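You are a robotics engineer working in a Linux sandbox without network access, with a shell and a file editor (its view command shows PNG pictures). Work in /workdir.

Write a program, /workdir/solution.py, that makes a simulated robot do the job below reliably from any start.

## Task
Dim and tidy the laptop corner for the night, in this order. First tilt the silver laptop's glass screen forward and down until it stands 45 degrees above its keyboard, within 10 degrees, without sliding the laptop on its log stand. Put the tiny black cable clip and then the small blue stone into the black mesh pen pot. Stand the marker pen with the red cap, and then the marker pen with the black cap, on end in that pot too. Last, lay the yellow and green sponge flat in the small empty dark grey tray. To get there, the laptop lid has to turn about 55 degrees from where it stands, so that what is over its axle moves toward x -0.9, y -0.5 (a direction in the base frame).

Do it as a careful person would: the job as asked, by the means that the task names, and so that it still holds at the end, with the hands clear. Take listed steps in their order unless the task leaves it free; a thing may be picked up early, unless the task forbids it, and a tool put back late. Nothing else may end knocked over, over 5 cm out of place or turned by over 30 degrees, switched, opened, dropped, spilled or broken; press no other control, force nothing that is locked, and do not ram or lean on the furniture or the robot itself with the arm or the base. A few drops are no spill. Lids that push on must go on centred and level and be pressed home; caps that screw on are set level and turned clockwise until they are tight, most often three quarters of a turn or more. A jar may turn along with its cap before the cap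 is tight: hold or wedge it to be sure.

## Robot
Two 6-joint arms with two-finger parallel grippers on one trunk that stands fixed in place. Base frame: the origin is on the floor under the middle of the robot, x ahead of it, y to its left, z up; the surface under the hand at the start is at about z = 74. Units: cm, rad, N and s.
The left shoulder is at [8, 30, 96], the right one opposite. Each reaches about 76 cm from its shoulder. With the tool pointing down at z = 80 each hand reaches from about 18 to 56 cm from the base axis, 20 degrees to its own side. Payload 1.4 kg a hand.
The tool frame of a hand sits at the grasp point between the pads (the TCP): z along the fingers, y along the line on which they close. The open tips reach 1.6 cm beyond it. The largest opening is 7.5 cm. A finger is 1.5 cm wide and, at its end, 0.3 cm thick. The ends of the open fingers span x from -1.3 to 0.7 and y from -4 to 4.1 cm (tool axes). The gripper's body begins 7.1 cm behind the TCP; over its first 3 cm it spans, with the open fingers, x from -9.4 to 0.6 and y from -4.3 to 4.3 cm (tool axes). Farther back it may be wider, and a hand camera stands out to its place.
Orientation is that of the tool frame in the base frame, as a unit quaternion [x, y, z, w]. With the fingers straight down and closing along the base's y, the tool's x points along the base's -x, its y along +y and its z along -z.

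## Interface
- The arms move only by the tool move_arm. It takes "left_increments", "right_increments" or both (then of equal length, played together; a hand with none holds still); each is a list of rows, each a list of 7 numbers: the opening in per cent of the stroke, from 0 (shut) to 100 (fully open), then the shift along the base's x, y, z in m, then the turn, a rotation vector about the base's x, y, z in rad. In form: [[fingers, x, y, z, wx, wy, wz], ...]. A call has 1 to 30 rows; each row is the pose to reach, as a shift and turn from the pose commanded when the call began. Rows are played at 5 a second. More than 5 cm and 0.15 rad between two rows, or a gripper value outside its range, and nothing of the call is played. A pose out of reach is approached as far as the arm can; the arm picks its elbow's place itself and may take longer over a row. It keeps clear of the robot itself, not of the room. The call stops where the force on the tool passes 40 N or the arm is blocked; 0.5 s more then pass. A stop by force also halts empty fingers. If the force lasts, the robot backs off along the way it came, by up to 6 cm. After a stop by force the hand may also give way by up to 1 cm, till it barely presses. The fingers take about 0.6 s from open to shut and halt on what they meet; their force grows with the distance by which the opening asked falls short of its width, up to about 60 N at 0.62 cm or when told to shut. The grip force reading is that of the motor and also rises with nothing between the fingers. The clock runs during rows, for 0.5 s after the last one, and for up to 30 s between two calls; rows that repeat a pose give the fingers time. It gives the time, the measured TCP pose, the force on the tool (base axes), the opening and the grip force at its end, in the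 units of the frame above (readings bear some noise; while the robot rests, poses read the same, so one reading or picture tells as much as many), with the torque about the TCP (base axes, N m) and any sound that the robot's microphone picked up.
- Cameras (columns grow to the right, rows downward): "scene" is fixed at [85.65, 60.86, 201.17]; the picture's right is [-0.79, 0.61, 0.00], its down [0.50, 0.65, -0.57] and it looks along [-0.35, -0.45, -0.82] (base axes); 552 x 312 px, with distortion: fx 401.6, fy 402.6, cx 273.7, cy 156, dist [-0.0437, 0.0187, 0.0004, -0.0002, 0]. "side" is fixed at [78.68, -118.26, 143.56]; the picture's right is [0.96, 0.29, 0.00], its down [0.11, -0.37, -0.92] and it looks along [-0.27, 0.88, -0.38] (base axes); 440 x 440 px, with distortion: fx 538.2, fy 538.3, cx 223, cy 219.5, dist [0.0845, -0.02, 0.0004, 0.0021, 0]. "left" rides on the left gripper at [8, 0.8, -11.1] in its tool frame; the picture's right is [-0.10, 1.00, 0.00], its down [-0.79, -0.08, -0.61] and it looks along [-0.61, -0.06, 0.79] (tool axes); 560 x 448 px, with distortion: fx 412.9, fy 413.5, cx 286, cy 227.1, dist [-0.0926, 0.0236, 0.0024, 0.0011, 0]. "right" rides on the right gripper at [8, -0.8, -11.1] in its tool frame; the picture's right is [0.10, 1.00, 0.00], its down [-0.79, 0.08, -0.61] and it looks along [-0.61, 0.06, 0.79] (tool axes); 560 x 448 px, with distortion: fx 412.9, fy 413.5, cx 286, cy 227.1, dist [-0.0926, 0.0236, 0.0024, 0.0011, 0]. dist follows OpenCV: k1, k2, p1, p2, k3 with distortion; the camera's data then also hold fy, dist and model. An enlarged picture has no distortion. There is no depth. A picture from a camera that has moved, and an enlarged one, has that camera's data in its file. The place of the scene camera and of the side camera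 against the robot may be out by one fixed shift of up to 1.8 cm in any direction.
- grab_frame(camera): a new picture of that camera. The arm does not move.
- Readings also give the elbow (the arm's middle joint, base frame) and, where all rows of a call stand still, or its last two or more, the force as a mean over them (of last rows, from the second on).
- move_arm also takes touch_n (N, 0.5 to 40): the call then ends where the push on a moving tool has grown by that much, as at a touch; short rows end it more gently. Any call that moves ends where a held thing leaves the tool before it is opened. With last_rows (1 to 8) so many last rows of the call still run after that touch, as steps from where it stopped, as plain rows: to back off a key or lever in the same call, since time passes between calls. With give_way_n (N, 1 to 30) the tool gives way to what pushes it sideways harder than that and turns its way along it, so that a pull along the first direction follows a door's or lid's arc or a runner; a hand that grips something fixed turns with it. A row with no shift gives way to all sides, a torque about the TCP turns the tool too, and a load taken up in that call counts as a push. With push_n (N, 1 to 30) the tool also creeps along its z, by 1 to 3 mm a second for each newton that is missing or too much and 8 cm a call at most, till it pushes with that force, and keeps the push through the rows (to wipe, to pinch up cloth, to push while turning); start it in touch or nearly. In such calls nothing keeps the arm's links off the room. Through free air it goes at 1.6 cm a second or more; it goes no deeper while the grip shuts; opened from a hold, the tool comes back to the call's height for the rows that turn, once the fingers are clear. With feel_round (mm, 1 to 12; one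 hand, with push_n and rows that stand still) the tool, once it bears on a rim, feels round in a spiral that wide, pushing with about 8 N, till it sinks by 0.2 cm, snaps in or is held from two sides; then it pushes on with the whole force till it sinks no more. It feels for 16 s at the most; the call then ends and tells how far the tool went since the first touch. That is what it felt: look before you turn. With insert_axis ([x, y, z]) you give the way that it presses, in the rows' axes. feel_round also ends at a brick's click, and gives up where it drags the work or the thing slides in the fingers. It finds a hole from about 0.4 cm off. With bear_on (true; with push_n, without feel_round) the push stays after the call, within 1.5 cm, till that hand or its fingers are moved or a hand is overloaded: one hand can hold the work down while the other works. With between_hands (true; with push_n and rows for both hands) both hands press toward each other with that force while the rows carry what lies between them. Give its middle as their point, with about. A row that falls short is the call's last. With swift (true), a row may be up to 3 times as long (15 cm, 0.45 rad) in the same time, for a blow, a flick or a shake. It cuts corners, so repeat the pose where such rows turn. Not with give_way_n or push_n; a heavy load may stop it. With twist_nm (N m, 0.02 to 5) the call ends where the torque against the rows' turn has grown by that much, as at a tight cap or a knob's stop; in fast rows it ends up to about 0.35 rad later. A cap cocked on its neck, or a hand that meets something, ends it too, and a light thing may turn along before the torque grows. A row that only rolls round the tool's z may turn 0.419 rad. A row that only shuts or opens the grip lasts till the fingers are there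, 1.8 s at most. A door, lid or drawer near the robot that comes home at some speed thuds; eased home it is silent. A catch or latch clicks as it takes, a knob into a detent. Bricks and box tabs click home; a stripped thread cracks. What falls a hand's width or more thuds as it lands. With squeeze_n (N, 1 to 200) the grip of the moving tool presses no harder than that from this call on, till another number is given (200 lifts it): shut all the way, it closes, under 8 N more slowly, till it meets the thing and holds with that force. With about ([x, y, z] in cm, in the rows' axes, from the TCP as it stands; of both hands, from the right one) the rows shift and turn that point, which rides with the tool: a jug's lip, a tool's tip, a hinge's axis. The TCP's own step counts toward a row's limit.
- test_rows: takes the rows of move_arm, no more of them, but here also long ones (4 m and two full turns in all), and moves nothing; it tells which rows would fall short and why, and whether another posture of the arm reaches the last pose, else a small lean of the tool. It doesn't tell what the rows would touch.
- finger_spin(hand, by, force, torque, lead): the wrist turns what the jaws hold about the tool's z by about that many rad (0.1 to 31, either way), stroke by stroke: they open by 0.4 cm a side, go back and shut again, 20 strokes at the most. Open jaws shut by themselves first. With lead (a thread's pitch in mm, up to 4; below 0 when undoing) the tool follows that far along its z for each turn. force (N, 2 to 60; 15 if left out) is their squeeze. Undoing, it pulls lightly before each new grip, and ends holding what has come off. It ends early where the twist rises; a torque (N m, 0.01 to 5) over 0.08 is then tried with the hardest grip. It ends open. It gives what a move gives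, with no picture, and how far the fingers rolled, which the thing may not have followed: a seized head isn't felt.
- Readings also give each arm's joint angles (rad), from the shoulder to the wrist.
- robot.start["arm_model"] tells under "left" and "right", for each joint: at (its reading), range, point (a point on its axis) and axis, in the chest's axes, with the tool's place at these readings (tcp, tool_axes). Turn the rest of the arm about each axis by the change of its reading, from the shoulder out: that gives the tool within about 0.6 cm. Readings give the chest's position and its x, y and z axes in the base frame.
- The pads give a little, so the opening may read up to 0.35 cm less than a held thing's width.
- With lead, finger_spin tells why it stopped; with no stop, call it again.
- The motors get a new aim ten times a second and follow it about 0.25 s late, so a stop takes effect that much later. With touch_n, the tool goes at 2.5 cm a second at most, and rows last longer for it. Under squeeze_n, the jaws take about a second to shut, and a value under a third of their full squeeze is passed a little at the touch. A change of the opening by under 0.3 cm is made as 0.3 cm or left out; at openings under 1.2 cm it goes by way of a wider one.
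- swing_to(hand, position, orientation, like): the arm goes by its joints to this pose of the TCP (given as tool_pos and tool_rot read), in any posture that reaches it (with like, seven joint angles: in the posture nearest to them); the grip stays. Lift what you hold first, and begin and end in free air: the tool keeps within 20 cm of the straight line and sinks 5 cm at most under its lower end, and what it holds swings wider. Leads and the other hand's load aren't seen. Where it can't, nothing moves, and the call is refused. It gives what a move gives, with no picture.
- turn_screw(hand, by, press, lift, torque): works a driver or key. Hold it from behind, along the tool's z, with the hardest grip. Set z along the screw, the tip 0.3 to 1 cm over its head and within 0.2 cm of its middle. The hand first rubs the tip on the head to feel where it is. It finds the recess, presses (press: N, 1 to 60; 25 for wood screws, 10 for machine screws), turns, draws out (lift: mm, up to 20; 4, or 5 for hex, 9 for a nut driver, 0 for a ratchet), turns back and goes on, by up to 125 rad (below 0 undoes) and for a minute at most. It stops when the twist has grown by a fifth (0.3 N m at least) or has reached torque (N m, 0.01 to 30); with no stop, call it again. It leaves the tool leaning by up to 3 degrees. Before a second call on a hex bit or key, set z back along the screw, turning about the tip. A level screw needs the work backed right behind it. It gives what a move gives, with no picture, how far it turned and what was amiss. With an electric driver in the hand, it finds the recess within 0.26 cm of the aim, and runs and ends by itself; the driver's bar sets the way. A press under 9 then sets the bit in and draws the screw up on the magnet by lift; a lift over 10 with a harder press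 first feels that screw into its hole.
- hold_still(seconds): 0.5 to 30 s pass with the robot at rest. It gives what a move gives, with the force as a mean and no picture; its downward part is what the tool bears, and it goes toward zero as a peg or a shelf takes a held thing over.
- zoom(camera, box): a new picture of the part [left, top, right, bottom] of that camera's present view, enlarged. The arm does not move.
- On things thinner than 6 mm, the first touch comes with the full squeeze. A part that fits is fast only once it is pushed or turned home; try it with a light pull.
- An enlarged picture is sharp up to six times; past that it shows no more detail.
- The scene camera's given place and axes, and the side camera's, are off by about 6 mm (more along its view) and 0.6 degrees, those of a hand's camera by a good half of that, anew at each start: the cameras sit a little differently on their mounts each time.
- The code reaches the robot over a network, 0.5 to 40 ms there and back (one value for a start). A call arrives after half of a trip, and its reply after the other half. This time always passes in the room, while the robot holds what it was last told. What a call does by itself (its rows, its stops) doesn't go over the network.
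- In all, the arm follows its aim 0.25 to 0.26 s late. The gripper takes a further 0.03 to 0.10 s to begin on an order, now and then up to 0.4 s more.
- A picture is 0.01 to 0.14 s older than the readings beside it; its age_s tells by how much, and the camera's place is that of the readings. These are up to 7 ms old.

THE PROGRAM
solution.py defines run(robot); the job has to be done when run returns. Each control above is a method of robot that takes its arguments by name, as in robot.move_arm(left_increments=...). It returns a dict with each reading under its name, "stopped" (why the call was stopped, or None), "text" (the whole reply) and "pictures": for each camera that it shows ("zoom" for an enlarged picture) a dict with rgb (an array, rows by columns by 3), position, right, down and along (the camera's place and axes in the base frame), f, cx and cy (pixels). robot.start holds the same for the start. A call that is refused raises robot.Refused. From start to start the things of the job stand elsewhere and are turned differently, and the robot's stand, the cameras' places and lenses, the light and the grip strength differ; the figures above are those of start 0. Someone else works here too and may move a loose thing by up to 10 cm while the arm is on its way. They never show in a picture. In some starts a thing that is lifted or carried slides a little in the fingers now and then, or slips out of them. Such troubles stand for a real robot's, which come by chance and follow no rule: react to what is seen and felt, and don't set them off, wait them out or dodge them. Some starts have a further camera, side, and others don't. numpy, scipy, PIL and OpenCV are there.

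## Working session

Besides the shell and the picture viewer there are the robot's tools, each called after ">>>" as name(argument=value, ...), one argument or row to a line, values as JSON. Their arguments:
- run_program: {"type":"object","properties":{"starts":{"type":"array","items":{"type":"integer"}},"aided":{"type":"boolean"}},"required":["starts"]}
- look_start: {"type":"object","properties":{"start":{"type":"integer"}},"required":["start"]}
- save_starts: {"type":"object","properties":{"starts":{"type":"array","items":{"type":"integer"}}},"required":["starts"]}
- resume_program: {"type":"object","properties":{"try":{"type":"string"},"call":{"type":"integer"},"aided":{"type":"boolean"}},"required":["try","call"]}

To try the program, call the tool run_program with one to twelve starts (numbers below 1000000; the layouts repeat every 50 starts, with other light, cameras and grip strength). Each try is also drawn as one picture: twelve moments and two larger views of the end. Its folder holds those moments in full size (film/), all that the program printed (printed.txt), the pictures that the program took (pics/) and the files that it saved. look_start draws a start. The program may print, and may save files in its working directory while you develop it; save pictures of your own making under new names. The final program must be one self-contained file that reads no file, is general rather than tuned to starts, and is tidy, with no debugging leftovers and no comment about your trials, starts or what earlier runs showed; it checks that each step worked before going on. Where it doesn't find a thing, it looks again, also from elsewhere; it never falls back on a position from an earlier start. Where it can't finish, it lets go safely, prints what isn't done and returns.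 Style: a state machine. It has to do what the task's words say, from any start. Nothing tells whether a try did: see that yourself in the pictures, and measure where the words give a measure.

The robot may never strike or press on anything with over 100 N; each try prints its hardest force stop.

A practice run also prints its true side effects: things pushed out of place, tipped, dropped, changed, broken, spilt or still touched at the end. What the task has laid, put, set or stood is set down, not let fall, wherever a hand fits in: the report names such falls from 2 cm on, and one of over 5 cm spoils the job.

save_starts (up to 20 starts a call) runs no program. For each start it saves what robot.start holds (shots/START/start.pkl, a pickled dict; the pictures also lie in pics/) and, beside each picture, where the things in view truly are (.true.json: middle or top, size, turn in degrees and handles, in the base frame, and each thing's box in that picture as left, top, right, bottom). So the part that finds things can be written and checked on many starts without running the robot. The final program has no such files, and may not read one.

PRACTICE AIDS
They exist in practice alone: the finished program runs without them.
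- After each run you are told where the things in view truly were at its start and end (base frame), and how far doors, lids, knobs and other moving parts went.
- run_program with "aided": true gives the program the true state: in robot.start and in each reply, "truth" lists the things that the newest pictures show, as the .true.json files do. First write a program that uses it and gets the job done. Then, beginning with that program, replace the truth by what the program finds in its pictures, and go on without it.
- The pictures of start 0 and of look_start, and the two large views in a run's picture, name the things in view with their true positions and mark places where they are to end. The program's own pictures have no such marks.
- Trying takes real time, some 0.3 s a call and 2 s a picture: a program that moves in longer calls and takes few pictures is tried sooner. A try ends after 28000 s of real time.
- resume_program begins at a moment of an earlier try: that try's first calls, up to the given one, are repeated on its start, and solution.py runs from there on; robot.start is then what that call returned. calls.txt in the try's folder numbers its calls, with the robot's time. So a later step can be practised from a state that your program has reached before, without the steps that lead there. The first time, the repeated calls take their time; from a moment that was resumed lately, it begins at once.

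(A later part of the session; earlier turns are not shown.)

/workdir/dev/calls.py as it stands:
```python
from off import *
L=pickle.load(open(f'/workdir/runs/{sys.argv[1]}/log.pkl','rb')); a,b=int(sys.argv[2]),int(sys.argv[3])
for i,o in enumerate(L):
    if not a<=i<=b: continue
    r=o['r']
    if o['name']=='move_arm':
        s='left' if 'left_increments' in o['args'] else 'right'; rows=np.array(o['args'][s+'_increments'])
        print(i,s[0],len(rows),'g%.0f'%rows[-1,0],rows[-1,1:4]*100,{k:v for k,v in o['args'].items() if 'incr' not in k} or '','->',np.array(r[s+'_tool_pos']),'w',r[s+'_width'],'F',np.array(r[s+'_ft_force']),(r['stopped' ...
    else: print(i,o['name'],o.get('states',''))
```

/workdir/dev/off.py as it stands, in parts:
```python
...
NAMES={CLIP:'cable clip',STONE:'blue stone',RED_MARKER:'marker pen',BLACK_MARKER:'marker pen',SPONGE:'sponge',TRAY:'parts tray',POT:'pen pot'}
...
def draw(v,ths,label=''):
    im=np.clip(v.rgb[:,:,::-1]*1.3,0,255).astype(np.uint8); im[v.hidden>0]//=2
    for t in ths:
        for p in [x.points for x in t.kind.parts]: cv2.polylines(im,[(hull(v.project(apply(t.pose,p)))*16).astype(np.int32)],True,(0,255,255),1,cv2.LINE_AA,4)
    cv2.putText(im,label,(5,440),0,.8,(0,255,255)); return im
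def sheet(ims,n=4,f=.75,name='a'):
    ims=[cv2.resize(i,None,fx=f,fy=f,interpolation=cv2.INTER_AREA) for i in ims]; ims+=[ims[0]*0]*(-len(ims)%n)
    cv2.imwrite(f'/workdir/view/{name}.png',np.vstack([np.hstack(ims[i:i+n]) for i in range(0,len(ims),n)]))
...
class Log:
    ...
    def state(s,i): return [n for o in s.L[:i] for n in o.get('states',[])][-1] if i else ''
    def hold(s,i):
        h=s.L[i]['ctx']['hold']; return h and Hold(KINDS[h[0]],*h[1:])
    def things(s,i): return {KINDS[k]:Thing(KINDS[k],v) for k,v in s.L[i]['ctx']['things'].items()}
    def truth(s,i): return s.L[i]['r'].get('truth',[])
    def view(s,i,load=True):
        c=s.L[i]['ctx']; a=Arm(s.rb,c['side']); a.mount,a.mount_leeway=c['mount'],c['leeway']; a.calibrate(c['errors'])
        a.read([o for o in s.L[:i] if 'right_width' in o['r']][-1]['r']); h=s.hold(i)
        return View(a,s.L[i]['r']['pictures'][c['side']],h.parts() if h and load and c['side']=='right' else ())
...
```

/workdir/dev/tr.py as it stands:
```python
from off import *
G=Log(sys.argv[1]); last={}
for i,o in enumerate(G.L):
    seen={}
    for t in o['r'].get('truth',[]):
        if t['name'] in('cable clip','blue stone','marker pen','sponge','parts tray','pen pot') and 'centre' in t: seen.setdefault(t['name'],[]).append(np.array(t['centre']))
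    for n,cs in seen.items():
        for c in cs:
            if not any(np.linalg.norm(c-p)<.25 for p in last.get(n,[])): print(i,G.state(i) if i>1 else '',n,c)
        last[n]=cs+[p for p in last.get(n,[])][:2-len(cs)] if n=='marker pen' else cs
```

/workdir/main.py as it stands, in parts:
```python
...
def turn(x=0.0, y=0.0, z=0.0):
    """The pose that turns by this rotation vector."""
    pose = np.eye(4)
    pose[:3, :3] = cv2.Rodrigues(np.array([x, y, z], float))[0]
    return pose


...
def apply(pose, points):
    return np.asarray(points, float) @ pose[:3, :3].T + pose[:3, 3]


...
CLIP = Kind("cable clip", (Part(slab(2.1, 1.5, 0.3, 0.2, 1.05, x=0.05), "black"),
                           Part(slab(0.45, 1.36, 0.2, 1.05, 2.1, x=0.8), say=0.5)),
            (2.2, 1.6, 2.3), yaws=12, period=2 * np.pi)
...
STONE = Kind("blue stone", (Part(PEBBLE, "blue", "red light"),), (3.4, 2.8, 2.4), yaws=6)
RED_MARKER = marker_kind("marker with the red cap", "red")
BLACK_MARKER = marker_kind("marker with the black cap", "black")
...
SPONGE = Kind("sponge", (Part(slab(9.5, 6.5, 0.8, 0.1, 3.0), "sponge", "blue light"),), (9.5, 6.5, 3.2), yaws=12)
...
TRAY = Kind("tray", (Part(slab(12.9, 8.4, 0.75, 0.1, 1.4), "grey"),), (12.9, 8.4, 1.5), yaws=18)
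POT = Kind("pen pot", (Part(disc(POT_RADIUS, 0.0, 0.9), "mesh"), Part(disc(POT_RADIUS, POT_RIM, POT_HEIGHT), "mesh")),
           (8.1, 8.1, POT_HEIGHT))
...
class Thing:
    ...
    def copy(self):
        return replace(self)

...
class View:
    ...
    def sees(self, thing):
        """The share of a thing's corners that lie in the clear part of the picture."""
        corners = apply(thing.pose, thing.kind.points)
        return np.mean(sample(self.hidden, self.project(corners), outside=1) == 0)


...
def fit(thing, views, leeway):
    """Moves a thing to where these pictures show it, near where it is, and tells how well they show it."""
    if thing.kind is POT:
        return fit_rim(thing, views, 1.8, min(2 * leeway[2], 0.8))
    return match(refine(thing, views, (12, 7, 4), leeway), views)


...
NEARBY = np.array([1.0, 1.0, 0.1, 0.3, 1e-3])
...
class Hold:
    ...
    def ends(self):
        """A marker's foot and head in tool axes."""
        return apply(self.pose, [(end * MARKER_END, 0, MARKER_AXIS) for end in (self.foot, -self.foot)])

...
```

>>> run_program(
  starts=[112,2,3,9],
  aided=true,
)

```text
start 112: the program ran to its end; ended at 553 s after 221 calls; force stops 0; side effects: none; picture: runs/023_start112/film.png
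truly, at the start (base frame, cm): laptop lid middle [64.0, 27.9, 95.8], turned to 100.1 degrees (shut 0.0, open 125.0); cable clip middle [42.0, -32.0, 75.1], turned -32.0 degrees; pen pot middle [62.0, -7.0, 78.9], turned -90.0 degrees; blue stone middle [45.4, -15.0, 75.2], turned 16.0 degrees; marker pen middle [48.0, -32.4, 74.9], turned 101.0 degrees; pen pot top [62.0, -7.0, 74.4], turned -90.0 degrees; marker pen middle [59.0, -15.7, 74.9], turned -176.0 degrees; sponge middle [36.7, -23.3, 75.6]; parts tray top [59.8, -26.4, 74.3], turned 88.0 degrees; laptop control key middle [44.7, 32.0, 84.2], slid to -0.0 (shut 0.0, open 0.2); laptop function key middle [45.8, 30.1, 84.2], slid to -0.0 (shut 0.0, open 0.2); laptop alt key middle [46.9, 28.2, 84.2], slid to -0.0 (shut 0.0, open 0.2); laptop shift key middle [47.1, 32.1, 84.2], slid to -0.0 (shut 0.0, open 0.2); laptop z key middle [48.8, 29.3, 84.2], slid to -0.0 (shut 0.0, open 0.2); laptop caps key middle [48.5, 34.2, 84.2], slid to -0.0 (shut 0.0, open 0.2); laptop a key middle [49.6, 32.3, 84.2], slid to -0.0 (shut 0.0, open 0.2)
truly, at the end (base frame, cm): laptop lid middle [54.9, 22.7, 92.1], turned to 40.9 degrees (shut 0.0, open 125.0); cable clip middle [61.7, -9.5, 75.5], turned -40.0 degrees; pen pot middle [63.6, -7.7, 78.9], turned -87.0 degrees; blue stone middle [65.3, -7.2, 75.6], turned -2.0 degrees; marker pen middle [64.0, -8.1, 80.5], turned -28.0 degrees; pen pot top [63.6, -7.7, 74.4], turned -87.0 degrees; marker pen middle [63.4, -5.0, 81.1], turned 17.0 degrees; sponge middle [59.3, -26.4, 76.0]; parts tray top [59.8, -26.4, 74.3], turned 89.0 degrees; computer mouse middle [46.5, -53.1, 76.1], turned -92.0 degrees; computer mouse scroll wheel middle [49.2, -52.9, 76.7], turned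 to -0.0 degrees (shut 0.0, open 360.0); charging pad middle [56.2, -45.0, 74.5], turned -90.0 degrees; laptop space key middle [50.7, 21.6, 84.2], slid to -0.0 (shut 0.0, open 0.2); laptop middle [52.9, 19.5, 83.5], turned -60.0 degrees; parts tray middle [59.8, -26.4, 74.8], turned 89.0 degrees; laptop b key middle [53.2, 21.7, 84.2], slid to -0.0 (shut 0.0, open 0.2)
truly, parts that move: laptop lid turns from 0 (shut) to 125 (open) degrees: 100.1 at the start, 40.9 to 100.1 on the way, 40.9 at the end; laptop control key slides from 0 (shut) to 2 (open) mm: -0 at the start, -0 to -0 on the way, -0 at the end; laptop function key slides from 0 (shut) to 2 (open) mm: -0 at the start, -0 to -0 on the way, -0 at the end; laptop alt key slides from 0 (shut) to 2 (open) mm: -0 at the start, -0 to -0 on the way, -0 at the end; laptop shift key slides from 0 (shut) to 2 (open) mm: -0 at the start, -0 to -0 on the way, -0 at the end; laptop z key slides from 0 (shut) to 2 (open) mm: -0 at the start, -0 to -0 on the way, -0 at the end; laptop caps key slides from 0 (shut) to 2 (open) mm: -0 at the start, -0 to -0 on the way, -0 at the end; laptop a key slides from 0 (shut) to 2 (open) mm: -0 at the start, -0 to -0 on the way, -0 at the end
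[0 t0] survey [17 t28] find_lid [27 t69] tilt_lid [35 t69] check_lid The screen stands at 41 degrees.
Done: tilt the laptop's screen to 45 degrees.
[37 t115] approach [41 t126] grasp [46 t138] aim [48 t142] put_in [57 t162] check_pot lying {'cable clip': array([-0.4, -2.4])}
Done: put the cable clip into the pot.
[61 t167] approach [65 t178] grasp [71 t191] aim [73 t195] put_in [81 t212] check_pot lying {'blue stone': array([2.2, 0.6]), 'cable clip': array([-2. , -1.6])}
Done: put the blue stone into the pot.
[85 t219] approach [89 t232] grasp [94 t243] aim [96 t248] offer align 1.0 [ 0.37 -1.27  0.  ]
pot 1.01 [ 0.32 -0.37  0.  ] held 0.89 [ 0.01  0.18  0.56 -0.01 -0.01]
[100 t255] stand short 0.21 spot [-2.09  2.09  0.4 ] score 7.0
[111 t284] check_pot standing marker with the red cap 0.76 [[-1.84  1.87  0.74]
 [ 3.36 -2.1  11.56]]
Done: stand the marker with the red cap in the pot.
[115 t301] approach Setback in APPROACH: the marker with the black cap is not where it was
[119 t313] recover [119 t313] search [123 t324] approach Setback in APPROACH: the marker with the black cap is not where it was
[127 t336] recover [127 t336] search [131 t345] approach [135 t357] grasp [141 t370] aim [141 t370] set_down [147 t388] approach [151 t397] grasp [159 t414] aim [161 t420] offer align 0.89 [-0.16 -1.49  0.  ]
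pot 0.89 [ 0.05 -0.85  0.  ] held 0.96 [ 0.07 -0.05  0.32  0.01 -0.06]
[164 t426] offer pot 0.88 [0. 0. 0.] held 0.84 [-0.98  0.23  0.22  0.02 -0.03]
[166 t438] stand short 1.31 spot [ 0.76 -2.85  0.4 ] score 5.5
[176 t459] offer pot 0.8 [ 1.06 -1.22  0.  ] held 0.87 [ 0.89  0.    0.13 -0.01  0.06]
[178 t462] offer pot 0.82 [0. 0. 0.] held 0.9 [ 0.03  0.01 -0.04  0.01 -0.02]
[180 t464] stand short 0.36 spot [-0.76  2.85  0.4 ] score 4.1
[190 t482] check_pot standing marker with the red cap 0.74 [[-2.32  1.39  0.74]
 [ 3.41 -1.98 11.49]]
standing marker with the black cap 0.68 [[-1.57  2.42  3.19]
 [-3.7  -0.21 15.36]]
Done: stand the marker with the black cap in the pot.
[194 t497] approach [198 t506] grasp [203 t517] aim [205 t520] lay laid 0.97 [-0.04  0.02  0.57  1.56 -0.04] [215 t538] check_tray laid 0.96 [-0.09  0.12  0.23  1.57  0.03] sponge [4.84 3.74] [ 0.39  0.03 -0.08 -0.01  0.  ]
Done: lay the sponge in the tray.
[219 t546] finish cpu 113 calls 222

start 2: the program ran to its end; ended at 532 s after 193 calls; force stops 0; side effects: none; picture: runs/023_start2/film.png
truly, at the start (base frame, cm): laptop lid middle [59.0, 32.9, 95.8], turned to 100.1 degrees (shut 0.0, open 125.0); cable clip middle [37.0, -15.1, 75.1], turned 9.0 degrees; pen pot middle [53.3, -4.5, 78.9], turned -93.0 degrees; blue stone middle [30.6, 1.4, 75.2], turned 147.0 degrees; marker pen middle [43.9, -23.6, 74.9], turned 147.0 degrees; pen pot top [53.3, -4.5, 74.4], turned -93.0 degrees; marker pen middle [42.8, -5.2, 74.9], turned -113.0 degrees; sponge middle [32.4, -7.5, 75.6]; parts tray top [56.0, -17.0, 74.3], turned -90.0 degrees; laptop control key middle [39.7, 37.0, 84.2], slid to -0.0 (shut 0.0, open 0.2); laptop shift key middle [42.1, 37.1, 84.2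], slid to -0.0 (shut 0.0, open 0.2); laptop function key middle [40.8, 35.1, 84.2], slid to -0.0 (shut 0.0, open 0.2); charging pad middle [51.2, -40.0, 74.5], turned -90.0 degrees; computer mouse middle [41.5, -48.1, 76.1], turned -92.0 degrees; laptop z key middle [43.8, 34.3, 84.2], slid to -0.0 (shut 0.0, open 0.2); laptop alt key middle [41.9, 33.2, 84.2], slid to -0.0 (shut 0.0, open 0.2)
truly, at the end (base frame, cm): laptop lid middle [50.4, 27.9, 92.7], turned to 44.7 degrees (shut 0.0, open 125.0); cable clip middle [52.4, -6.7, 75.5], turned 178.0 degrees; pen pot middle [53.6, -4.8, 78.9], turned -92.0 degrees; blue stone middle [54.6, -4.3, 75.6], turned 101.0 degrees; marker pen middle [54.2, -4.6, 80.6], turned 165.0 degrees; pen pot top [53.6, -4.8, 74.4], turned -92.0 degrees; marker pen middle [52.4, -5.9, 80.8], turned 147.0 degrees; sponge middle [55.8, -17.1, 76.0]; parts tray top [56.0, -17.0, 74.3], turned -90.0 degrees; laptop shift key middle [42.1, 37.1, 84.2], slid to -0.0 (shut 0.0, open 0.2); computer mouse middle [41.5, -48.1, 76.1], turned -92.0 degrees; computer mouse scroll wheel middle [44.2, -47.9, 76.7], turned to -0.0 degrees (shut 0.0, open 360.0); laptop space key middle [45.7, 26.6, 84.2], slid to -0.0 (shut 0.0, open 0.2); charging pad middle [51.2, -40.0, 74.5], turned -90.0 degrees; laptop middle [47.9, 24.5, 83.5], turned -60.0 degrees; laptop b key middle [48.2, 26.7, 84.2], slid to -0.0 (shut 0.0, open 0.2)
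truly, parts that move: laptop lid turns from 0 (shut) to 125 (open) degrees: 100.1 at the start, 44.7 to 100.1 on the way, 44.7 at the end; laptop control key slides from 0 (shut) to 2 (open) mm: -0 at the start, -0 to -0 on the way, -0 at the end; laptop shift key slides from 0 (shut) to 2 (open) mm: -0 at the start, -0 to -0 on the way, -0 at the end; laptop function key slides from 0 (shut) to 2 (open) mm: -0 at the start, -0 to -0 on the way, -0 at the end; laptop z key slides from 0 (shut) to 2 (open) mm: -0 at the start, -0 to -0 on the way, -0 at the end; laptop alt key slides from 0 (shut) to 2 (open) mm: -0 at the start, -0 to -0 on the way, -0 at the end; laptop x key slides from 0 (shut) to 2 (open) mm: -0 at the start, -0 to -0 on the way, -0 at the end; laptop caps key slides from 0 (shut) to 2 (open) mm: -0 at the start, -0 to -0 on the way, -0 at the end
[0 t0] survey [17 t28] find_lid [26 t70] tilt_lid [32 t70] check_lid The screen stands at 45 degrees.
Done: tilt the laptop's screen to 45 degrees.
[34 t112] approach [39 t126] grasp [44 t139] aim [46 t146] put_in [54 t164] check_pot lying {'cable clip': array([-0.8, -1. ])}
Done: put the cable clip into the pot.
[58 t172] approach [63 t191] grasp [70 t206] aim [72 t213] put_in [80 t232] check_pot lying {'blue stone': array([2.2, 0.4]), 'cable clip': array([-1.8, -1.8])}
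Done: put the blue stone into the pot.
[84 t240] approach [88 t250] grasp [94 t263] aim [96 t267] offer align 0.75 [ 0.32 -1.12  0.  ]
pot 0.77 [ 0.11 -0.16  0.  ] held 0.87 [ 0.11 -0.05  0.35  0.   -0.06]
[100 t274] stand short 0.45 spot [-2.55  1.48  0.4 ] score 7.0
[111 t305] check_pot standing marker with the red cap 0.79 [[-1.91  1.47  0.79]
 [ 1.02  0.51 13.05]]
Done: stand the marker with the red cap in the pot.
[115 t325] approach [119 t337] grasp [127 t354] aim [127 t354] set_down [134 t378] approach [139 t394] grasp [144 t405] aim [146 t410] offer align 0.81 [ 2.51 -1.39 -1.2 ]
pot 0.8 [-0.05  0.05  0.  ] held 0.85 [ 0.45  0.02  0.78 -0.   -0.  ]
[150 t417] stand short 0.58 spot [ 0.76 -2.85  0.4 ] score 3.1
[161 t447] check_pot standing marker with the red cap 0.7 [[-2.3   0.94  0.74]
 [ 3.89 -0.8  11.62]]
standing marker with the black cap 0.5 [[ 1.82 -0.48  0.75]
 [-4.02  0.11 11.95]]
Done: stand the marker with the black cap in the pot.
[165 t466] approach [169 t477] grasp [174 t488] aim [177 t498] lay laid 0.98 [ 0.15 -0.08  0.46  1.54  0.  ] [187 t517] check_tray laid 0.92 [-0.09  0.11  0.43  1.55  0.05] sponge [4.85 3.6 ] [ 0.11  0.12  0.08  0.02 -0.  ]
Done: lay the sponge in the tray.
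[191 t526] finish cpu 106 calls 194

start 3: the program ran to its end; ended at 548 s after 198 calls; force stops 0; side effects: none; picture: runs/023_start3/film.png
truly, at the start (base frame, cm): laptop lid middle [59.0, 22.9, 95.8], turned to 100.1 degrees (shut 0.0, open 125.0); cable clip middle [31.6, -26.6, 75.1], turned -110.0 degrees; pen pot middle [55.1, -14.0, 78.9], turned 82.0 degrees; blue stone middle [28.3, -17.2, 75.2], turned 176.0 degrees; marker pen middle [41.8, -37.0, 74.9], turned 63.0 degrees; pen pot top [55.1, -14.0, 74.4], turned 82.0 degrees; marker pen middle [38.9, -8.4, 74.9], turned -4.0 degrees; sponge middle [37.0, -16.9, 75.6]; parts tray top [56.0, -27.0, 74.3], turned -90.0 degrees; laptop control key middle [39.7, 27.0, 84.2], slid to -0.0 (shut 0.0, open 0.2); laptop shift key middle [42.1, 27.1, 84.2], slid to -0.0 (shut 0.0, open 0.2); laptop caps key middle [43.5, 29.2, 84.2], slid to -0.0 (shut 0.0, open 0.2); laptop function key middle [40.8, 25.1, 84.2], slid to -0.0 (shut 0.0, open 0.2); laptop a key middle [44.6, 27.3, 84.2], slid to -0.0 (shut 0.0, open 0.2); laptop tab key middle [45.3, 30.2, 84.2], slid to -0.0 (shut 0.0, open 0.2); laptop q key middle [46.4, 28.3, 84.2], slid to -0.0 (shut 0.0, open 0.2)
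truly, at the end (base frame, cm): laptop lid middle [50.2, 17.9, 92.5], turned to 43.4 degrees (shut 0.0, open 125.0); cable clip middle [53.2, -15.1, 75.2], turned 49.0 degrees; pen pot middle [55.3, -13.9, 78.9], turned 81.0 degrees; blue stone middle [56.5, -14.5, 75.8], turned 73.0 degrees; marker pen middle [56.0, -14.1, 80.6], turned 133.0 degrees; pen pot top [55.3, -13.9, 74.4], turned 81.0 degrees; marker pen middle [56.2, -12.3, 81.2], turned -99.0 degrees; sponge middle [55.4, -27.1, 76.0]; parts tray top [56.0, -27.0, 74.3], turned -90.0 degrees; computer mouse middle [41.5, -58.1, 76.1], turned -92.0 degrees; computer mouse scroll wheel middle [44.2, -57.9, 76.7], turned to -0.0 degrees (shut 0.0, open 360.0); charging pad middle [51.2, -50.0, 74.5], turned -90.0 degrees; parts tray middle [56.0, -27.0, 74.8], turned -90.0 degrees; laptop space key middle [45.7, 16.6, 84.2], slid to -0.0 (shut 0.0, open 0.2); laptop middle [47.9, 14.5, 83.5], turned -60.0 degrees; log laptop stand middle [47.1, 14.9, 78.4], turned -60.0 degrees
truly, parts that move: laptop lid turns from 0 (shut) to 125 (open) degrees: 100.1 at the start, 43.4 to 100.1 on the way, 43.4 at the end; laptop control key slides from 0 (shut) to 2 (open) mm: -0 at the start, -0 to -0 on the way, -0 at the end; laptop shift key slides from 0 (shut) to 2 (open) mm: -0 at the start, -0 to -0 on the way, -0 at the end; laptop caps key slides from 0 (shut) to 2 (open) mm: -0 at the start, -0 to -0 on the way, -0 at the end; laptop function key slides from 0 (shut) to 2 (open) mm: -0 at the start, -0 to -0 on the way, -0 at the end; laptop a key slides from 0 (shut) to 2 (open) mm: -0 at the start, -0 to -0 on the way, -0 at the end; laptop tab key slides from 0 (shut) to 2 (open) mm: -0 at the start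, -0 to -0 on the way, -0 at the end; laptop q key slides from 0 (shut) to 2 (open) mm: -0 at the start, -0 to -0 on the way, -0 at the end
[0 t0] survey [17 t28] find_lid [26 t70] tilt_lid [32 t70] check_lid The screen stands at 44 degrees.
Done: tilt the laptop's screen to 45 degrees.
[34 t110] approach [38 t121] grasp [43 t133] aim [45 t138] put_in [53 t156] check_pot lying {'cable clip': array([-1.6, -1.2])}
Done: put the cable clip into the pot.
[57 t163] approach [62 t180] grasp [67 t192] aim [69 t200] put_in [77 t220] check_pot lying {'blue stone': array([ 1.6, -1. ]), 'cable clip': array([-2.4, -1. ])}
Done: put the blue stone into the pot.
[81 t228] approach [85 t240] grasp [90 t252] aim [92 t259] offer align 0.78 [ 0.21 -1.12  0.  ]
pot 0.78 [ 0.37 -0.22  0.  ] held 0.86 [-0.02 -0.23 -0.12  0.    0.02]
[96 t265] stand short 0.15 spot [-1.47  2.55  0.4 ] score 7.7
[107 t295] check_pot standing marker with the red cap 0.79 [[-0.88  1.86  0.75]
 [ 2.94 -2.73 11.9 ]]
Done: stand the marker with the red cap in the pot.
[111 t312] approach Setback in APPROACH: the marker with the black cap is not where it was
[114 t328] recover [114 t328] search [118 t340] approach [122 t353] grasp [127 t365] aim [129 t371] offer align 0.67 [ 0.   -0.85  0.  ]
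pot 0.67 [ 0.   -0.52  0.  ] held 0.87 [ 0.2   0.17 -0.08 -0.03 -0.23]
[132 t379] offer [132 t379] set_down [140 t415] approach [144 t424] grasp [149 t436] aim [151 t439] offer align 0.84 [ 1.28 -1.7  -1.2 ]
pot 0.72 [ 0.17 -0.42  0.  ] held 0.79 [ 0.17  0.07  0.04  0.01 -0.04]
[154 t445] stand short 0.08 spot [0.76 2.85 0.4 ] score 5.8
[164 t471] check_pot standing marker with the red cap 0.78 [[ 0.09  1.85  0.76]
 [ 2.78 -2.84 12.18]]
standing marker with the black cap 0.61 [[ 2.3   1.    3.14]
 [-4.14  0.92 14.02]]
Done: stand the marker with the black cap in the pot.
[168 t487] approach [172 t495] grasp [180 t511] aim [182 t516] lay laid 0.98 [-0.28  0.05  0.36  1.57 -0.01] [192 t533] check_tray laid 0.94 [-0.39  0.04  0.18  1.56  0.04] sponge [4.86 3.78] [ 0.15  0.16 -0.03 -0.01  0.  ]
Done: lay the sponge in the tray.
[196 t542] finish cpu 116 calls 199

start 9: the program ran to its end; ended at 583 s after 213 calls; force stops 0; side effects: none; picture: runs/023_start9/film.png
truly, at the start (base frame, cm): laptop lid middle [59.0, 27.9, 95.8], turned to 100.1 degrees (shut 0.0, open 125.0); cable clip middle [29.6, -34.2, 75.1], turned 74.0 degrees; pen pot middle [57.0, -7.0, 78.9], turned -90.0 degrees; blue stone middle [31.1, -3.5, 75.2], turned 146.0 degrees; marker pen middle [32.8, -28.1, 74.9], turned 171.0 degrees; pen pot top [57.0, -7.0, 74.4], turned -90.0 degrees; marker pen middle [44.9, -6.3, 74.9], turned 12.0 degrees; sponge middle [39.9, -16.6, 75.6]; parts tray top [54.0, -27.7, 74.3], turned -84.0 degrees; laptop function key middle [40.8, 30.1, 84.2], slid to -0.0 (shut 0.0, open 0.2); laptop control key middle [39.7, 32.0, 84.2], slid to -0.0 (shut 0.0, open 0.2); laptop alt key middle [41.9, 28.2, 84.2], slid to -0.0 (shut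 0.0, open 0.2); laptop shift key middle [42.1, 32.1, 84.2], slid to -0.0 (shut 0.0, open 0.2); laptop z key middle [43.8, 29.3, 84.2], slid to -0.0 (shut 0.0, open 0.2); laptop a key middle [44.6, 32.3, 84.2], slid to -0.0 (shut 0.0, open 0.2); laptop caps key middle [43.5, 34.2, 84.2], slid to -0.0 (shut 0.0, open 0.2)
truly, at the end (base frame, cm): laptop lid middle [50.1, 22.8, 92.4], turned to 42.7 degrees (shut 0.0, open 125.0); cable clip middle [54.5, -7.3, 75.2], turned 146.0 degrees; pen pot middle [56.4, -7.3, 78.9], turned -88.0 degrees; blue stone middle [57.5, -6.9, 75.6], turned -149.0 degrees; marker pen middle [57.9, -7.7, 80.7], turned -131.0 degrees; pen pot top [56.4, -7.3, 74.4], turned -88.0 degrees; marker pen middle [55.4, -7.7, 80.6], turned -100.0 degrees; sponge middle [53.8, -27.6, 76.0]; parts tray top [54.0, -27.7, 74.3], turned -84.0 degrees; laptop caps key middle [43.5, 34.2, 84.2], slid to -0.0 (shut 0.0, open 0.2); laptop shift key middle [42.1, 32.1, 84.2], slid to -0.0 (shut 0.0, open 0.2); laptop tab key middle [45.3, 35.2, 84.2], slid to -0.0 (shut 0.0, open 0.2); laptop escape key middle [47.2, 36.3, 84.2], slid to -0.0 (shut 0.0, open 0.2); laptop q key middle [46.4, 33.3, 84.2], slid to -0.0 (shut 0.0, open 0.2); computer mouse middle [41.5, -53.1, 76.1], turned -92.0 degrees; computer mouse scroll wheel middle [44.2, -52.9, 76.7], turned to -0.0 degrees (shut 0.0, open 360.0)
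truly, parts that move: laptop lid turns from 0 (shut) to 125 (open) degrees: 100.1 at the start, 42.7 to 100.1 on the way, 42.7 at the end; laptop function key slides from 0 (shut) to 2 (open) mm: -0 at the start, -0 to -0 on the way, -0 at the end; laptop control key slides from 0 (shut) to 2 (open) mm: -0 at the start, -0 to -0 on the way, -0 at the end; laptop alt key slides from 0 (shut) to 2 (open) mm: -0 at the start, -0 to -0 on the way, -0 at the end; laptop shift key slides from 0 (shut) to 2 (open) mm: -0 at the start, -0 to -0 on the way, -0 at the end; laptop z key slides from 0 (shut) to 2 (open) mm: -0 at the start, -0 to -0 on the way, -0 at the end; laptop a key slides from 0 (shut) to 2 (open) mm: -0 at the start, -0 to -0 on the way, -0 at the end; laptop caps key slides from 0 (shut) to 2 (open) mm: -0 at the start, -0 to -0 on the way, -0 at the end
[0 t0] survey [17 t28] find_lid [26 t70] tilt_lid [32 t70] check_lid The screen stands at 43 degrees.
Done: tilt the laptop's screen to 45 degrees.
[34 t113] approach [39 t128] grasp [44 t140] aim [46 t148] put_in [54 t166] check_pot lying {'cable clip': array([-2.2, -1.4])}
Done: put the cable clip into the pot.
[58 t174] approach [62 t188] grasp [67 t200] aim [69 t206] put_in [77 t225] check_pot lying {'blue stone': array([1.8, 0.2]), 'cable clip': array([-2.6,  0. ])}
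Done: put the blue stone into the pot.
[81 t233] approach Setback in APPROACH: the marker with the red cap is not where it was
[85 t244] recover [85 t244] search [89 t253] approach Setback in APPROACH: the marker with the red cap is not where it was
[93 t268] recover [93 t268] search [97 t278] approach [101 t289] grasp [107 t303] aim [109 t308] offer align 0.95 [ 2.19 -1.17 -1.2 ]
pot 0.87 [-0.05  0.    0.  ] held 0.78 [-0.07 -0.47 -0.17 -0.02  0.07]
[113 t313] stand short 0.48 spot [-0.76 -2.85  0.4 ] score 6.7
[124 t343] check_pot standing marker with the red cap 0.74 [[-0.45 -2.88  0.78]
 [ 1.2   0.93 12.72]]
Done: stand the marker with the red cap in the pot.
[128 t361] approach [132 t371] grasp [137 t383] aim [137 t383] set_down [143 t401] approach [147 t411] grasp [154 t426] aim [156 t429] offer align 0.85 [-0.05 -1.23  0.  ]
pot 0.88 [ 0.05 -0.64  0.  ] held 0.79 [ 0.23  0.26 -0.24 -0.01 -0.02]
[159 t436] stand short 5.44 spot [-0.76  2.85  0.4 ] score 4.9
Setback in STAND: the marker with the black cap did not get into the pot
[163 t453] recover [166 t463] aim [168 t468] offer align 0.79 [-0.48 -0.53  0.  ]
pot 0.8 [-0.37 -0.27  0.  ] held 0.77 [-0.21  0.35  0.16 -0.04 -0.05]
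[171 t474] stand short 0.04 spot [-0.76  2.85  0.4 ] score 3.8
[181 t501] check_pot standing marker with the red cap 0.47 [[ 0.01 -2.83  1.96]
 [ 0.36  2.43 13.45]]
standing marker with the black cap 0.51 [[ 1.79  0.    1.94]
 [-4.69  0.   12.79]]
Done: stand the marker with the black cap in the pot.
[186 t522] approach [190 t534] grasp [195 t545] aim [197 t550] lay laid 0.99 [-0.25  0.11  0.53  1.57  0.01] [207 t567] check_tray laid 0.91 [-0.18 -0.13  0.15  1.57  0.02] sponge [4.78 3.34] [-0.11 -0.1  -0.04  0.   -0.  ]
Done: lay the sponge in the tray.
[211 t576] finish cpu 129 calls 214
```

```bash
cd /workdir/dev && cat > ev.py <<'E'
# end state of aided runs
from off import *
for d in sys.argv[1:]:
    G=Log(d); last={}; first={}
    for o in G.L:
        seen={}
        for t in o['r'].get('truth',[]):
            if 'centre' in t or t['name']=='laptop lid': seen.setdefault(t['name'],[]).append(t)
        for n,ts in seen.items():
            if n!='marker pen' or len(ts)==2: last[n]=ts; first.setdefault(n,ts)
    P=last['pen pot'][0]; p=np.array(P['centre']); R=turn(z=np.radians(P['yaw']))[:2,:2]
    rel=lambda t:((np.array(t['centre'])-p)[:2]@R).round(1)
    s=f"{d} lid {last['laptop lid'][0]['now']} pot moved {np.linalg.norm(p-first['pen pot'][0]['centre']):.1f}"
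    for n in('cable clip','blue stone'): s+=f" | {n[-5:]} {rel(last[n][0])} z{last[n][0]['centre'][2]}"
    for t in last['marker pen']: s+=f" | pen {rel(t)} z{t['centre'][2]} tilt {t.get('tilt')} foot {t.get('foot_top_z',[0])[0]}"
    s+=f" | sponge {(np.array(last['sponge'][0]['centre'])-last['parts tray'][0]['centre']).round(1)} {last['sponge'][0]['top_z']}"
    print(s)
E
python3 ev.py 023_start112 023_start2 023_start3 023_start9; python3 tr.py 023_start112 | awk '$1>100 && $1<200' | cut -c1-70 | head -50; python3 -c "
from off import *
G=Log('023_start112'); print([t for t in G.truth(193) if t['name'] in('marker pen','pen pot')])"
```

```text
023_start112 lid 40.9 pot moved 1.7 |  clip [ 1.7 -2. ] z75.5 | stone [-0.4  1.7] z75.6 | pen [0.4 0.4] z80.5 tilt 64 foot 74.1 | pen [-2.7 -0.1] z81.1 tilt 90 foot 74.4 | sponge [-0.5  0.   1.2] 77.6
023_start2 lid 44.7 pot moved 0.4 |  clip [ 1.9 -1.1] z75.5 | stone [-0.5  1. ] z75.6 | pen [-0.2  0.6] z80.6 tilt 64 foot 74.1 | pen [ 1.1 -1.2] z80.8 tilt 96 foot 74.2 | sponge [-0.2 -0.1  1.2] 77.6
023_start3 lid 43.4 pot moved 0.2 |  clip [-1.5  1.9] z75.2 | stone [-0.4 -1.3] z75.8 | pen [-0.1 -0.7] z80.6 tilt 77 foot 74.2 | pen [ 1.7 -0.6] z81.2 tilt 91 foot 74.3 | sponge [-0.6 -0.1  1.2] 77.6
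023_start9 lid 42.7 pot moved 0.7 |  clip [-0.1 -1.9] z75.2 | stone [-0.4  1.1] z75.6 | pen [0.5 1.5] z80.7 tilt 68 foot 74.1 | pen [ 0.4 -1. ] z80.6 tilt 94 foot 74.1 | sponge [-0.2  0.1  1.2] 77.6
101 stand marker pen [63.5 -8.  91.7]
102 stand marker pen [63.7 -8.  91.1]
103 stand marker pen [63.8 -8.  88.9]
104 stand marker pen [62.9 -7.4 86.8]
105 stand marker pen [62.1 -6.7 84. ]
106 stand blue stone [63.8 -6.3 75.6]
106 stand marker pen [62.1 -6.5 82.1]
107 stand marker pen [62.2 -6.6 81.1]
108 stand marker pen [62.2 -6.9 81.1]
109 stand marker pen [62.9 -7.2 80.5]
128 search cable clip [61.1 -8.4 75.5]
128 search pen pot [62.3 -6.4 78.9]
128 search blue stone [64.  -5.9 75.6]
128 search marker pen [62.8 -6.7 80.5]
141 grasp marker pen [ 58.7 -15.9  80.4]
142 set_down marker pen [ 31.7 -33.6  81.7]
143 set_down marker pen [ 31.9 -33.6  78.5]
144 set_down marker pen [ 32.  -33.5  76.5]
145 set_down marker pen [ 32.  -33.6  75. ]
159 grasp marker pen [ 32.  -33.5  80.5]
160 aim marker pen [ 56.8 -19.5  85. ]
162 offer marker pen [61.2 -5.9 93.5]
165 offer marker pen [60.6 -7.1 92.8]
167 stand marker pen [60.8 -7.1 91.3]
168 stand marker pen [60.9 -7.2 89.9]
169 stand marker pen [60.9 -7.1 87.9]
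170 stand marker pen [61.3 -8.3 85.8]
171 stand cable clip [61.3 -9.  75.5]
171 stand pen pot [62.4 -7.  78.9]
171 stand blue stone [64.1 -6.4 75.6]
171 stand marker pen [63.  -7.3 80.5]
171 stand marker pen [62.  -8.8 83. ]
172 stand cable clip [61.2 -9.3 75.5]
172 stand pen pot [62.6 -7.4 78.9]
172 stand blue stone [64.2 -6.8 75.6]
172 stand marker pen [63.1 -7.7 80.5]
172 stand marker pen [62.3 -9.2 81.1]
173 stand cable clip [61.9 -9.4 75.5]
173 stand pen pot [63.1 -7.4 78.9]
173 stand blue stone [64.7 -6.8 75.6]
173 stand marker pen [63.6 -7.7 80.5]
173 stand marker pen [62.9 -9.1 81.1]
176 stand cable clip [61.4 -9.3 75.5]
176 stand marker pen [60.5 -7.6 90.9]
177 offer marker pen [63.  -6.1 92.8]
179 offer marker pen [64.2 -7.1 93.1]
181 stand marker pen [64.4 -7.5 92.2]
182 stand marker pen [64.2 -7.7 90.7]
183 stand cable clip [61.7 -9.6 75.5]
183 stand pen pot [63.5 -7.7 78.9]
[{'name': 'pen pot', 'centre': [63.6, -7.7, 78.9], 'size': [8.0, 8.0, 9.8], 'yaw': -87.0, 'tilt': 0, 'foot_top_z': [74.0, 83.8]}, {'name': 'marker pen', 'centre': [64.0, -8.1, 80.5], 'size': [13.5, 2.0, 1.8], 'yaw': -28.0, 'tilt': 64, 'foot_top_z': [74.1, 86.9]}, {'name': 'pen pot', 'top': [63.6, -7.7, 74.4], 'size': [5.5, 5.5], 'yaw': -87.0}, {'name': 'marker pen', 'centre': [63.4, -5.0, 81.1], 'size': [13.5, 2.0, 1.8], 'yaw': 17.0, 'tilt': 90, 'foot_top_z': [74.4, 87.9]}]
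```

```bash
cd /workdir/dev && cat t33.py; python3 t33.py 023_start112 023_start2 023_start3 023_start9 2>&1 | grep -v "^held\|^align" | cut -c1-200
```

```text
# left watch pictures: fit + error against the truth
from off import *
import io,contextlib
ims=[]
for d in sys.argv[1:]:
  G=Log(d)
  for i in G.frames():
    c=G.L[i]['ctx']
    if c['side']!='left' or not c['hold']: continue
    v=G.view(i); h=G.hold(i); tool=c['tool']; S=Scene([v.arm]); S.things=G.things(i); buf=io.StringIO()
    with contextlib.redirect_stdout(buf):
        if not c['watching']: S.align(v); v.play[:]=0; v.reset()
        for part in hand_parts(c['rwidth']): v.hide(apply(tool,part))
        pot=S.things[POT].copy(); q=fit_rim(pot,[v],3.0); n=find_held(v,tool,h)
    T=G.truth(i); P=[t for t in T if t['name']=='pen pot' and 'centre' in t]; im=draw(v,[pot],f'{d[4:]} {i}'); e=''
    if n:
        for p in n.parts(): cv2.polylines(im,[(hull(v.project(apply(tool,p)))*16).astype(np.int32)],True,(0,255,0),1,cv2.LINE_AA,4)
        m=apply(tool@n.pose,(0,0,MARKER_AXIS)); M=[np.array(t['centre']) for t in T if t['name']=='marker pen' and 'centre' in t]
        if M and P: e=m-pot.state[:3]-(min(M,key=lambda x:np.linalg.norm(x-m))-P[0]['centre']+[0,0,4.9])
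    print(d[4:],i,f'pot {q:.2f}',buf.getvalue().replace('\n',' '),'err',e); ims.append(im[:330,90:480])
sheet(ims[:12],4,1)
start112 100 pot 1.00 align 1.0 [ 0.37 -1.27  0.  ] held 0.92 [-0.2   0.14  0.44 -0.02 -0.02]  err [-0.4   0.22  0.06]
start112 164 pot 0.86 align 0.89 [-0.16 -1.49  0.  ] held 0.88 [-0.16 -0.34 -0.29 -0.02 -0.03]  err [-0.11 -0.35  0.55]
start112 166 pot 0.86 held 0.85 [-0.94  0.23  0.18  0.02 -0.03]  err [0.   0.39 1.18]
start112 178 pot 0.79 held 0.87 [ 1.12 -0.04  0.16  0.    0.05]  err [-0.01  0.14  0.02]
start112 180 pot 0.80 held 0.9 [ 0.22 -0.03 -0.06 -0.   -0.01]  err [0.05 0.09 0.02]
start2 100 pot 0.76 align 0.75 [ 0.32 -1.12  0.  ] held 0.87 [ 0.19 -0.07  0.48  0.   -0.07]  err [-0.06 -0.23  0.16]
start2 150 pot 0.81 align 0.81 [ 2.51 -1.39 -1.2 ] held 0.83 [-0.24  0.39  0.67 -0.03 -0.02]  err [-0.03 -0.12 -0.01]
start3 96 pot 0.77 align 0.78 [ 0.21 -1.12  0.  ] held 0.82 [ 0.1  -0.28 -0.46  0.01  0.04]  err [ 0.2  -0.16  0.  ]
start3 132 pot 0.67 align 0.67 [ 0.   -0.85  0.  ] held 0.8 [ 0.12  0.78 -0.28 -0.01 -0.2 ]  err [ 0.12 -0.18  0.27]
start3 154 pot 0.70 align 0.84 [ 1.28 -1.7  -1.2 ] held 0.79 [ 0.02  0.1   0.16  0.   -0.03]  err [ 0.12 -0.03 -0.03]
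start9 113 pot 0.93 align 0.95 [ 2.19 -1.17 -1.2 ] held 0.74 [ 0.24 -0.7  -0.35  0.02  0.  ]  err [ 0.83 -0.49  0.08]
start9 159 pot 0.88 align 0.85 [-0.05 -1.23  0.  ] held 0.71 [-0.18  0.11 -0.22  0.04  0.08]  err [ 0.55 -0.35 -0.19]
start9 171 pot 0.79 align 0.79 [-0.48 -0.53  0.  ] held 0.77 [ 0.34 -0.47  0.13  0.   -0.11]  err [-1.   -0.55  0.5 ]
```

View /workdir/view/a.png

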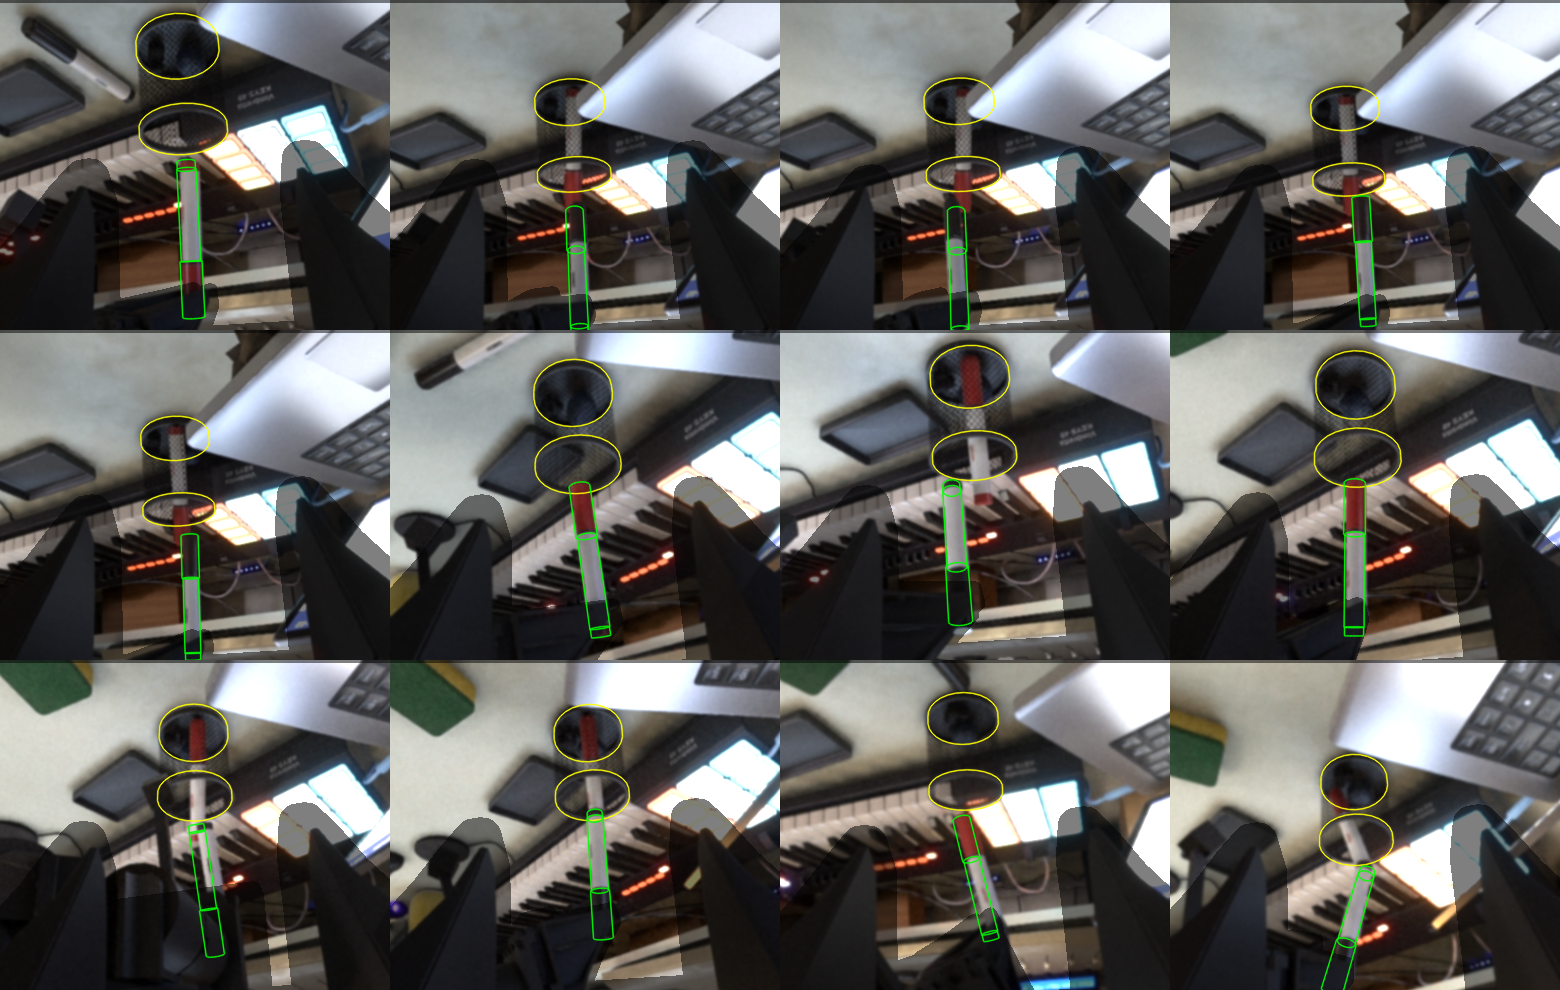

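```bash
cd /workdir/dev && python3 - <<'E'
from off import *
G=Log('023_start9')
for i in (113,159,171):
    c=G.L[i]['ctx']; v=G.view(i); T=G.truth(i); pot=G.things(i)[POT]
    print(i,'cam',v.camera[:3,3],'sight',(pot.state[:3]-v.camera[:3,3]),'tool y',c['tool'][:3,1],'z',c['tool'][:3,2],'tcp',c['tool'][:3,3],'pot',pot.state[:3],'ends',apply(c['tool'],G.hold(i).ends()).ravel())
    print([ (t['name'],t['centre'],t.get('foot_top_z')) for t in T if t['name'] in('pen pot','marker pen') and 'centre' in t])
E
python3 tr.py 023_start9 | awk '$1>150 && $1<184' | cut -c1-70; python3 calls.py 023_start9 157 166 | cut -c1-150
```

```text
113 cam [ 17.51   3.78 105.28] sight [ 39.27 -10.16 -31.28] tool y [-0.43  0.89 -0.16] z [ 0.81  0.3  -0.5 ] tcp [55.36 -5.14 99.01] pot [56.79 -6.38 74.  ] ends [ 56.28  -6.89  86.96  56.64  -4.33 100.14]
[('pen pot', [57.0, -7.0, 78.9], [74.0, 83.8]), ('marker pen', [56.2, -5.8, 93.2], [86.3, 100.1]), ('marker pen', [44.9, -6.3, 74.9], [74.0, 75.8])]
159 cam [ 29.03  16.31 112.91] sight [ 28.26 -21.76 -38.91] tool y [-0.1   0.98  0.17] z [ 0.98  0.12 -0.13] tcp [54.16 -6.94 99.03] pot [57.29 -5.46 74.  ] ends [ 56.74  -4.75  87.62  55.02  -7.14 100.73]
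[('pen pot', [57.3, -6.8, 78.9], [74.0, 83.8]), ('marker pen', [57.2, -7.8, 81.1], [74.2, 87.9]), ('marker pen', [55.8, -6.7, 94.3], [87.4, 101.2])]
171 cam [ 24.27  18.39 105.38] sight [ 32.42 -24.29 -31.38] tool y [0.24 0.95 0.21] z [ 0.96 -0.19 -0.2 ] tcp [53.12 -7.2  97.85] pot [56.69 -5.9  74.  ] ends [55.58 -5.28 86.62 54.2  -7.89 99.73]
[('pen pot', [56.4, -7.3, 78.9], [74.0, 83.8]), ('marker pen', [57.9, -7.7, 80.7], [74.1, 87.3]), ('marker pen', [54.5, -7.4, 93.0], [86.1, 99.8])]
154 grasp marker pen [ 34.5 -27.7  80.6]
155 aim marker pen [ 52.6 -20.3  85.7]
157 offer marker pen [55.8 -6.7 94.3]
160 stand marker pen [57.6 -7.7 81. ]
160 stand marker pen [56.2 -7.  94.1]
161 stand marker pen [58.8 -7.3 80.7]
161 stand marker pen [54.6 -8.7 88. ]
162 stand cable clip [54.5 -7.3 75.2]
162 stand pen pot [56.4 -7.3 78.9]
162 stand blue stone [57.5 -6.9 75.6]
162 stand marker pen [57.9 -7.7 80.7]
162 stand marker pen [54.  -9.2 86.2]
163 stand marker pen [55.3 -7.9 92.8]
164 recover marker pen [55.5 -7.8 98.8]
167 aim marker pen [ 52.  -20.   86.2]
169 offer marker pen [54.6 -7.4 93.1]
172 stand marker pen [55.  -7.9 92.2]
173 stand marker pen [55.1 -8.  91.2]
174 stand marker pen [55.  -8.1 89.1]
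175 stand marker pen [54.7 -6.8 86.8]
176 stand marker pen [55.3 -5.9 84.3]
177 stand marker pen [55.2 -5.9 82.5]
178 stand marker pen [55.3 -5.8 81.1]
179 stand marker pen [55.1 -6.  81.1]
180 stand marker pen [55.4 -7.7 80.6]
157 r 25 g0 [-2.37 10.55  7.91]  -> [ 53.49  -7.43 100.67] w 1.94 F [ 0.6 -0.4  3.3]  
158 l 27 g100 [ 14.61 -39.94   7.5 ]  -> [ 37.94   8.86 105.29] w 7.49 F [ 3.6 -3.5  2.4]  
159 grab_frame ['stand']
160 r 5 g0 [-0.09 -1.29 -2.21]  -> [ 53.71  -8.17 100.29] w 1.94 F [0.2 1.9 3.9]  
161 r 6 g0 [-0.63 -0.25 -3.27] {'touch_n': 18.0} -> [52.81 -8.95 94.52] w 1.94 F [-0.9 -0.5  1.1]  
162 r 5 g0 [-0.13 -0.19 -1.7 ]  -> [52.53 -9.22 92.7 ] w 1.94 F [-3.1 -1.1  1.8]  
163 r 10 g0 [0.86 0.58 8.31]  -> [53.26 -8.75 99.37] w 1.94 F [ 3.3  2.  -3.3]  ['recover']
164 r 10 g0 [ 0.   -0.01  5.99]  -> [ 53.37  -8.71 105.41] w 1.94 F [ 0.   0.6 -1.3]  
165 l 27 g100 [-14.73  39.87  -6.97]  -> [23.23 48.66 98.41] w 7.49 F [2.8 2.  1.4]  
166 r 4 g0 [0. 0. 0.] {'squeeze_n': 25} -> [ 53.4   -8.69 105.51] w 1.94 F [ 1.2 -0.8 -3.2]  ['aim']
```

```bash
cd /workdir/dev && cat > t40.py <<'E'
# frames at which a thing was not confirmed: RUN:FRAME:KINDindex
from off import *
ims=[]
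for a in sys.argv[1:]:
    d,i,k=a.split(':'); i=int(i); G=Log(d); v=G.view(i); K=dict(r=RED_MARKER,b=BLACK_MARKER,c=CLIP,s=STONE,p=POT,t=TRAY,g=SPONGE)[k]; t=G.things(i)[K]
    s=t.copy(); q=fit(s,[v],NEARBY); print(a,'sees',round(v.sees(t),2),'q',round(q,2),t.state,s.state-t.state,[(x['centre'],x.get('yaw')) for x in G.truth(i) if x['name']==NAMES[K] and 'centre' in x])
    ims.append(draw(v,[t,s],a[4:]))
sheet(ims,3,1)
E
python3 t40.py 023_start112:119:b 023_start112:127:b 023_start3:114:b 023_start9:85:r 023_start9:93:r 023_start112:135:b
```

```text
023_start112:119:b sees 0.67 q 0.01 [ 59.1  -15.04  73.97   3.19   0.  ] [-0.16 -0.07  0.02  0.01 -0.  ] [([62.9, -7.2, 80.5], -33.0), ([59.0, -15.7, 74.9], -176.0)]
023_start112:127:b sees 0.5 q 0.07 [ 59.29 -14.97  73.99   3.19  -0.  ] [-0.03 -0.13  0.05  0.01 -0.  ] [([62.9, -7.2, 80.5], -33.0), ([59.0, -15.7, 74.9], -176.0)]
023_start3:114:b sees 0.99 q 0.0 [38.49 -9.05 74.   -0.29  0.  ] [ 0.    0.58 -0.   -0.    0.  ] [([56.1, -14.1, 80.6], 133.0), ([38.9, -8.4, 74.9], -4.0)]
023_start9:85:r sees 0.83 q 0.0 [ 32.62 -27.84  74.     2.99   0.  ] [-0.03 -0.09  0.09  0.01 -0.  ] [([32.8, -28.1, 74.9], 171.0), ([44.9, -6.3, 74.9], 12.0)]
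023_start9:93:r sees 0.5 q 0.28 [ 32.62 -27.86  74.     2.98   0.  ] [ 0.07 -0.06  0.03  0.01 -0.  ] [([32.8, -28.1, 74.9], 171.0), ([44.9, -6.3, 74.9], 12.0)]
023_start112:135:b sees 0.83 q 0.82 [ 59.3  -15.02  73.99   3.2   -0.  ] [ 0.18 -0.05  0.02 -0.   -0.  ] [([62.8, -6.7, 80.5], -35.0), ([59.0, -15.7, 74.9], -176.0)]
```

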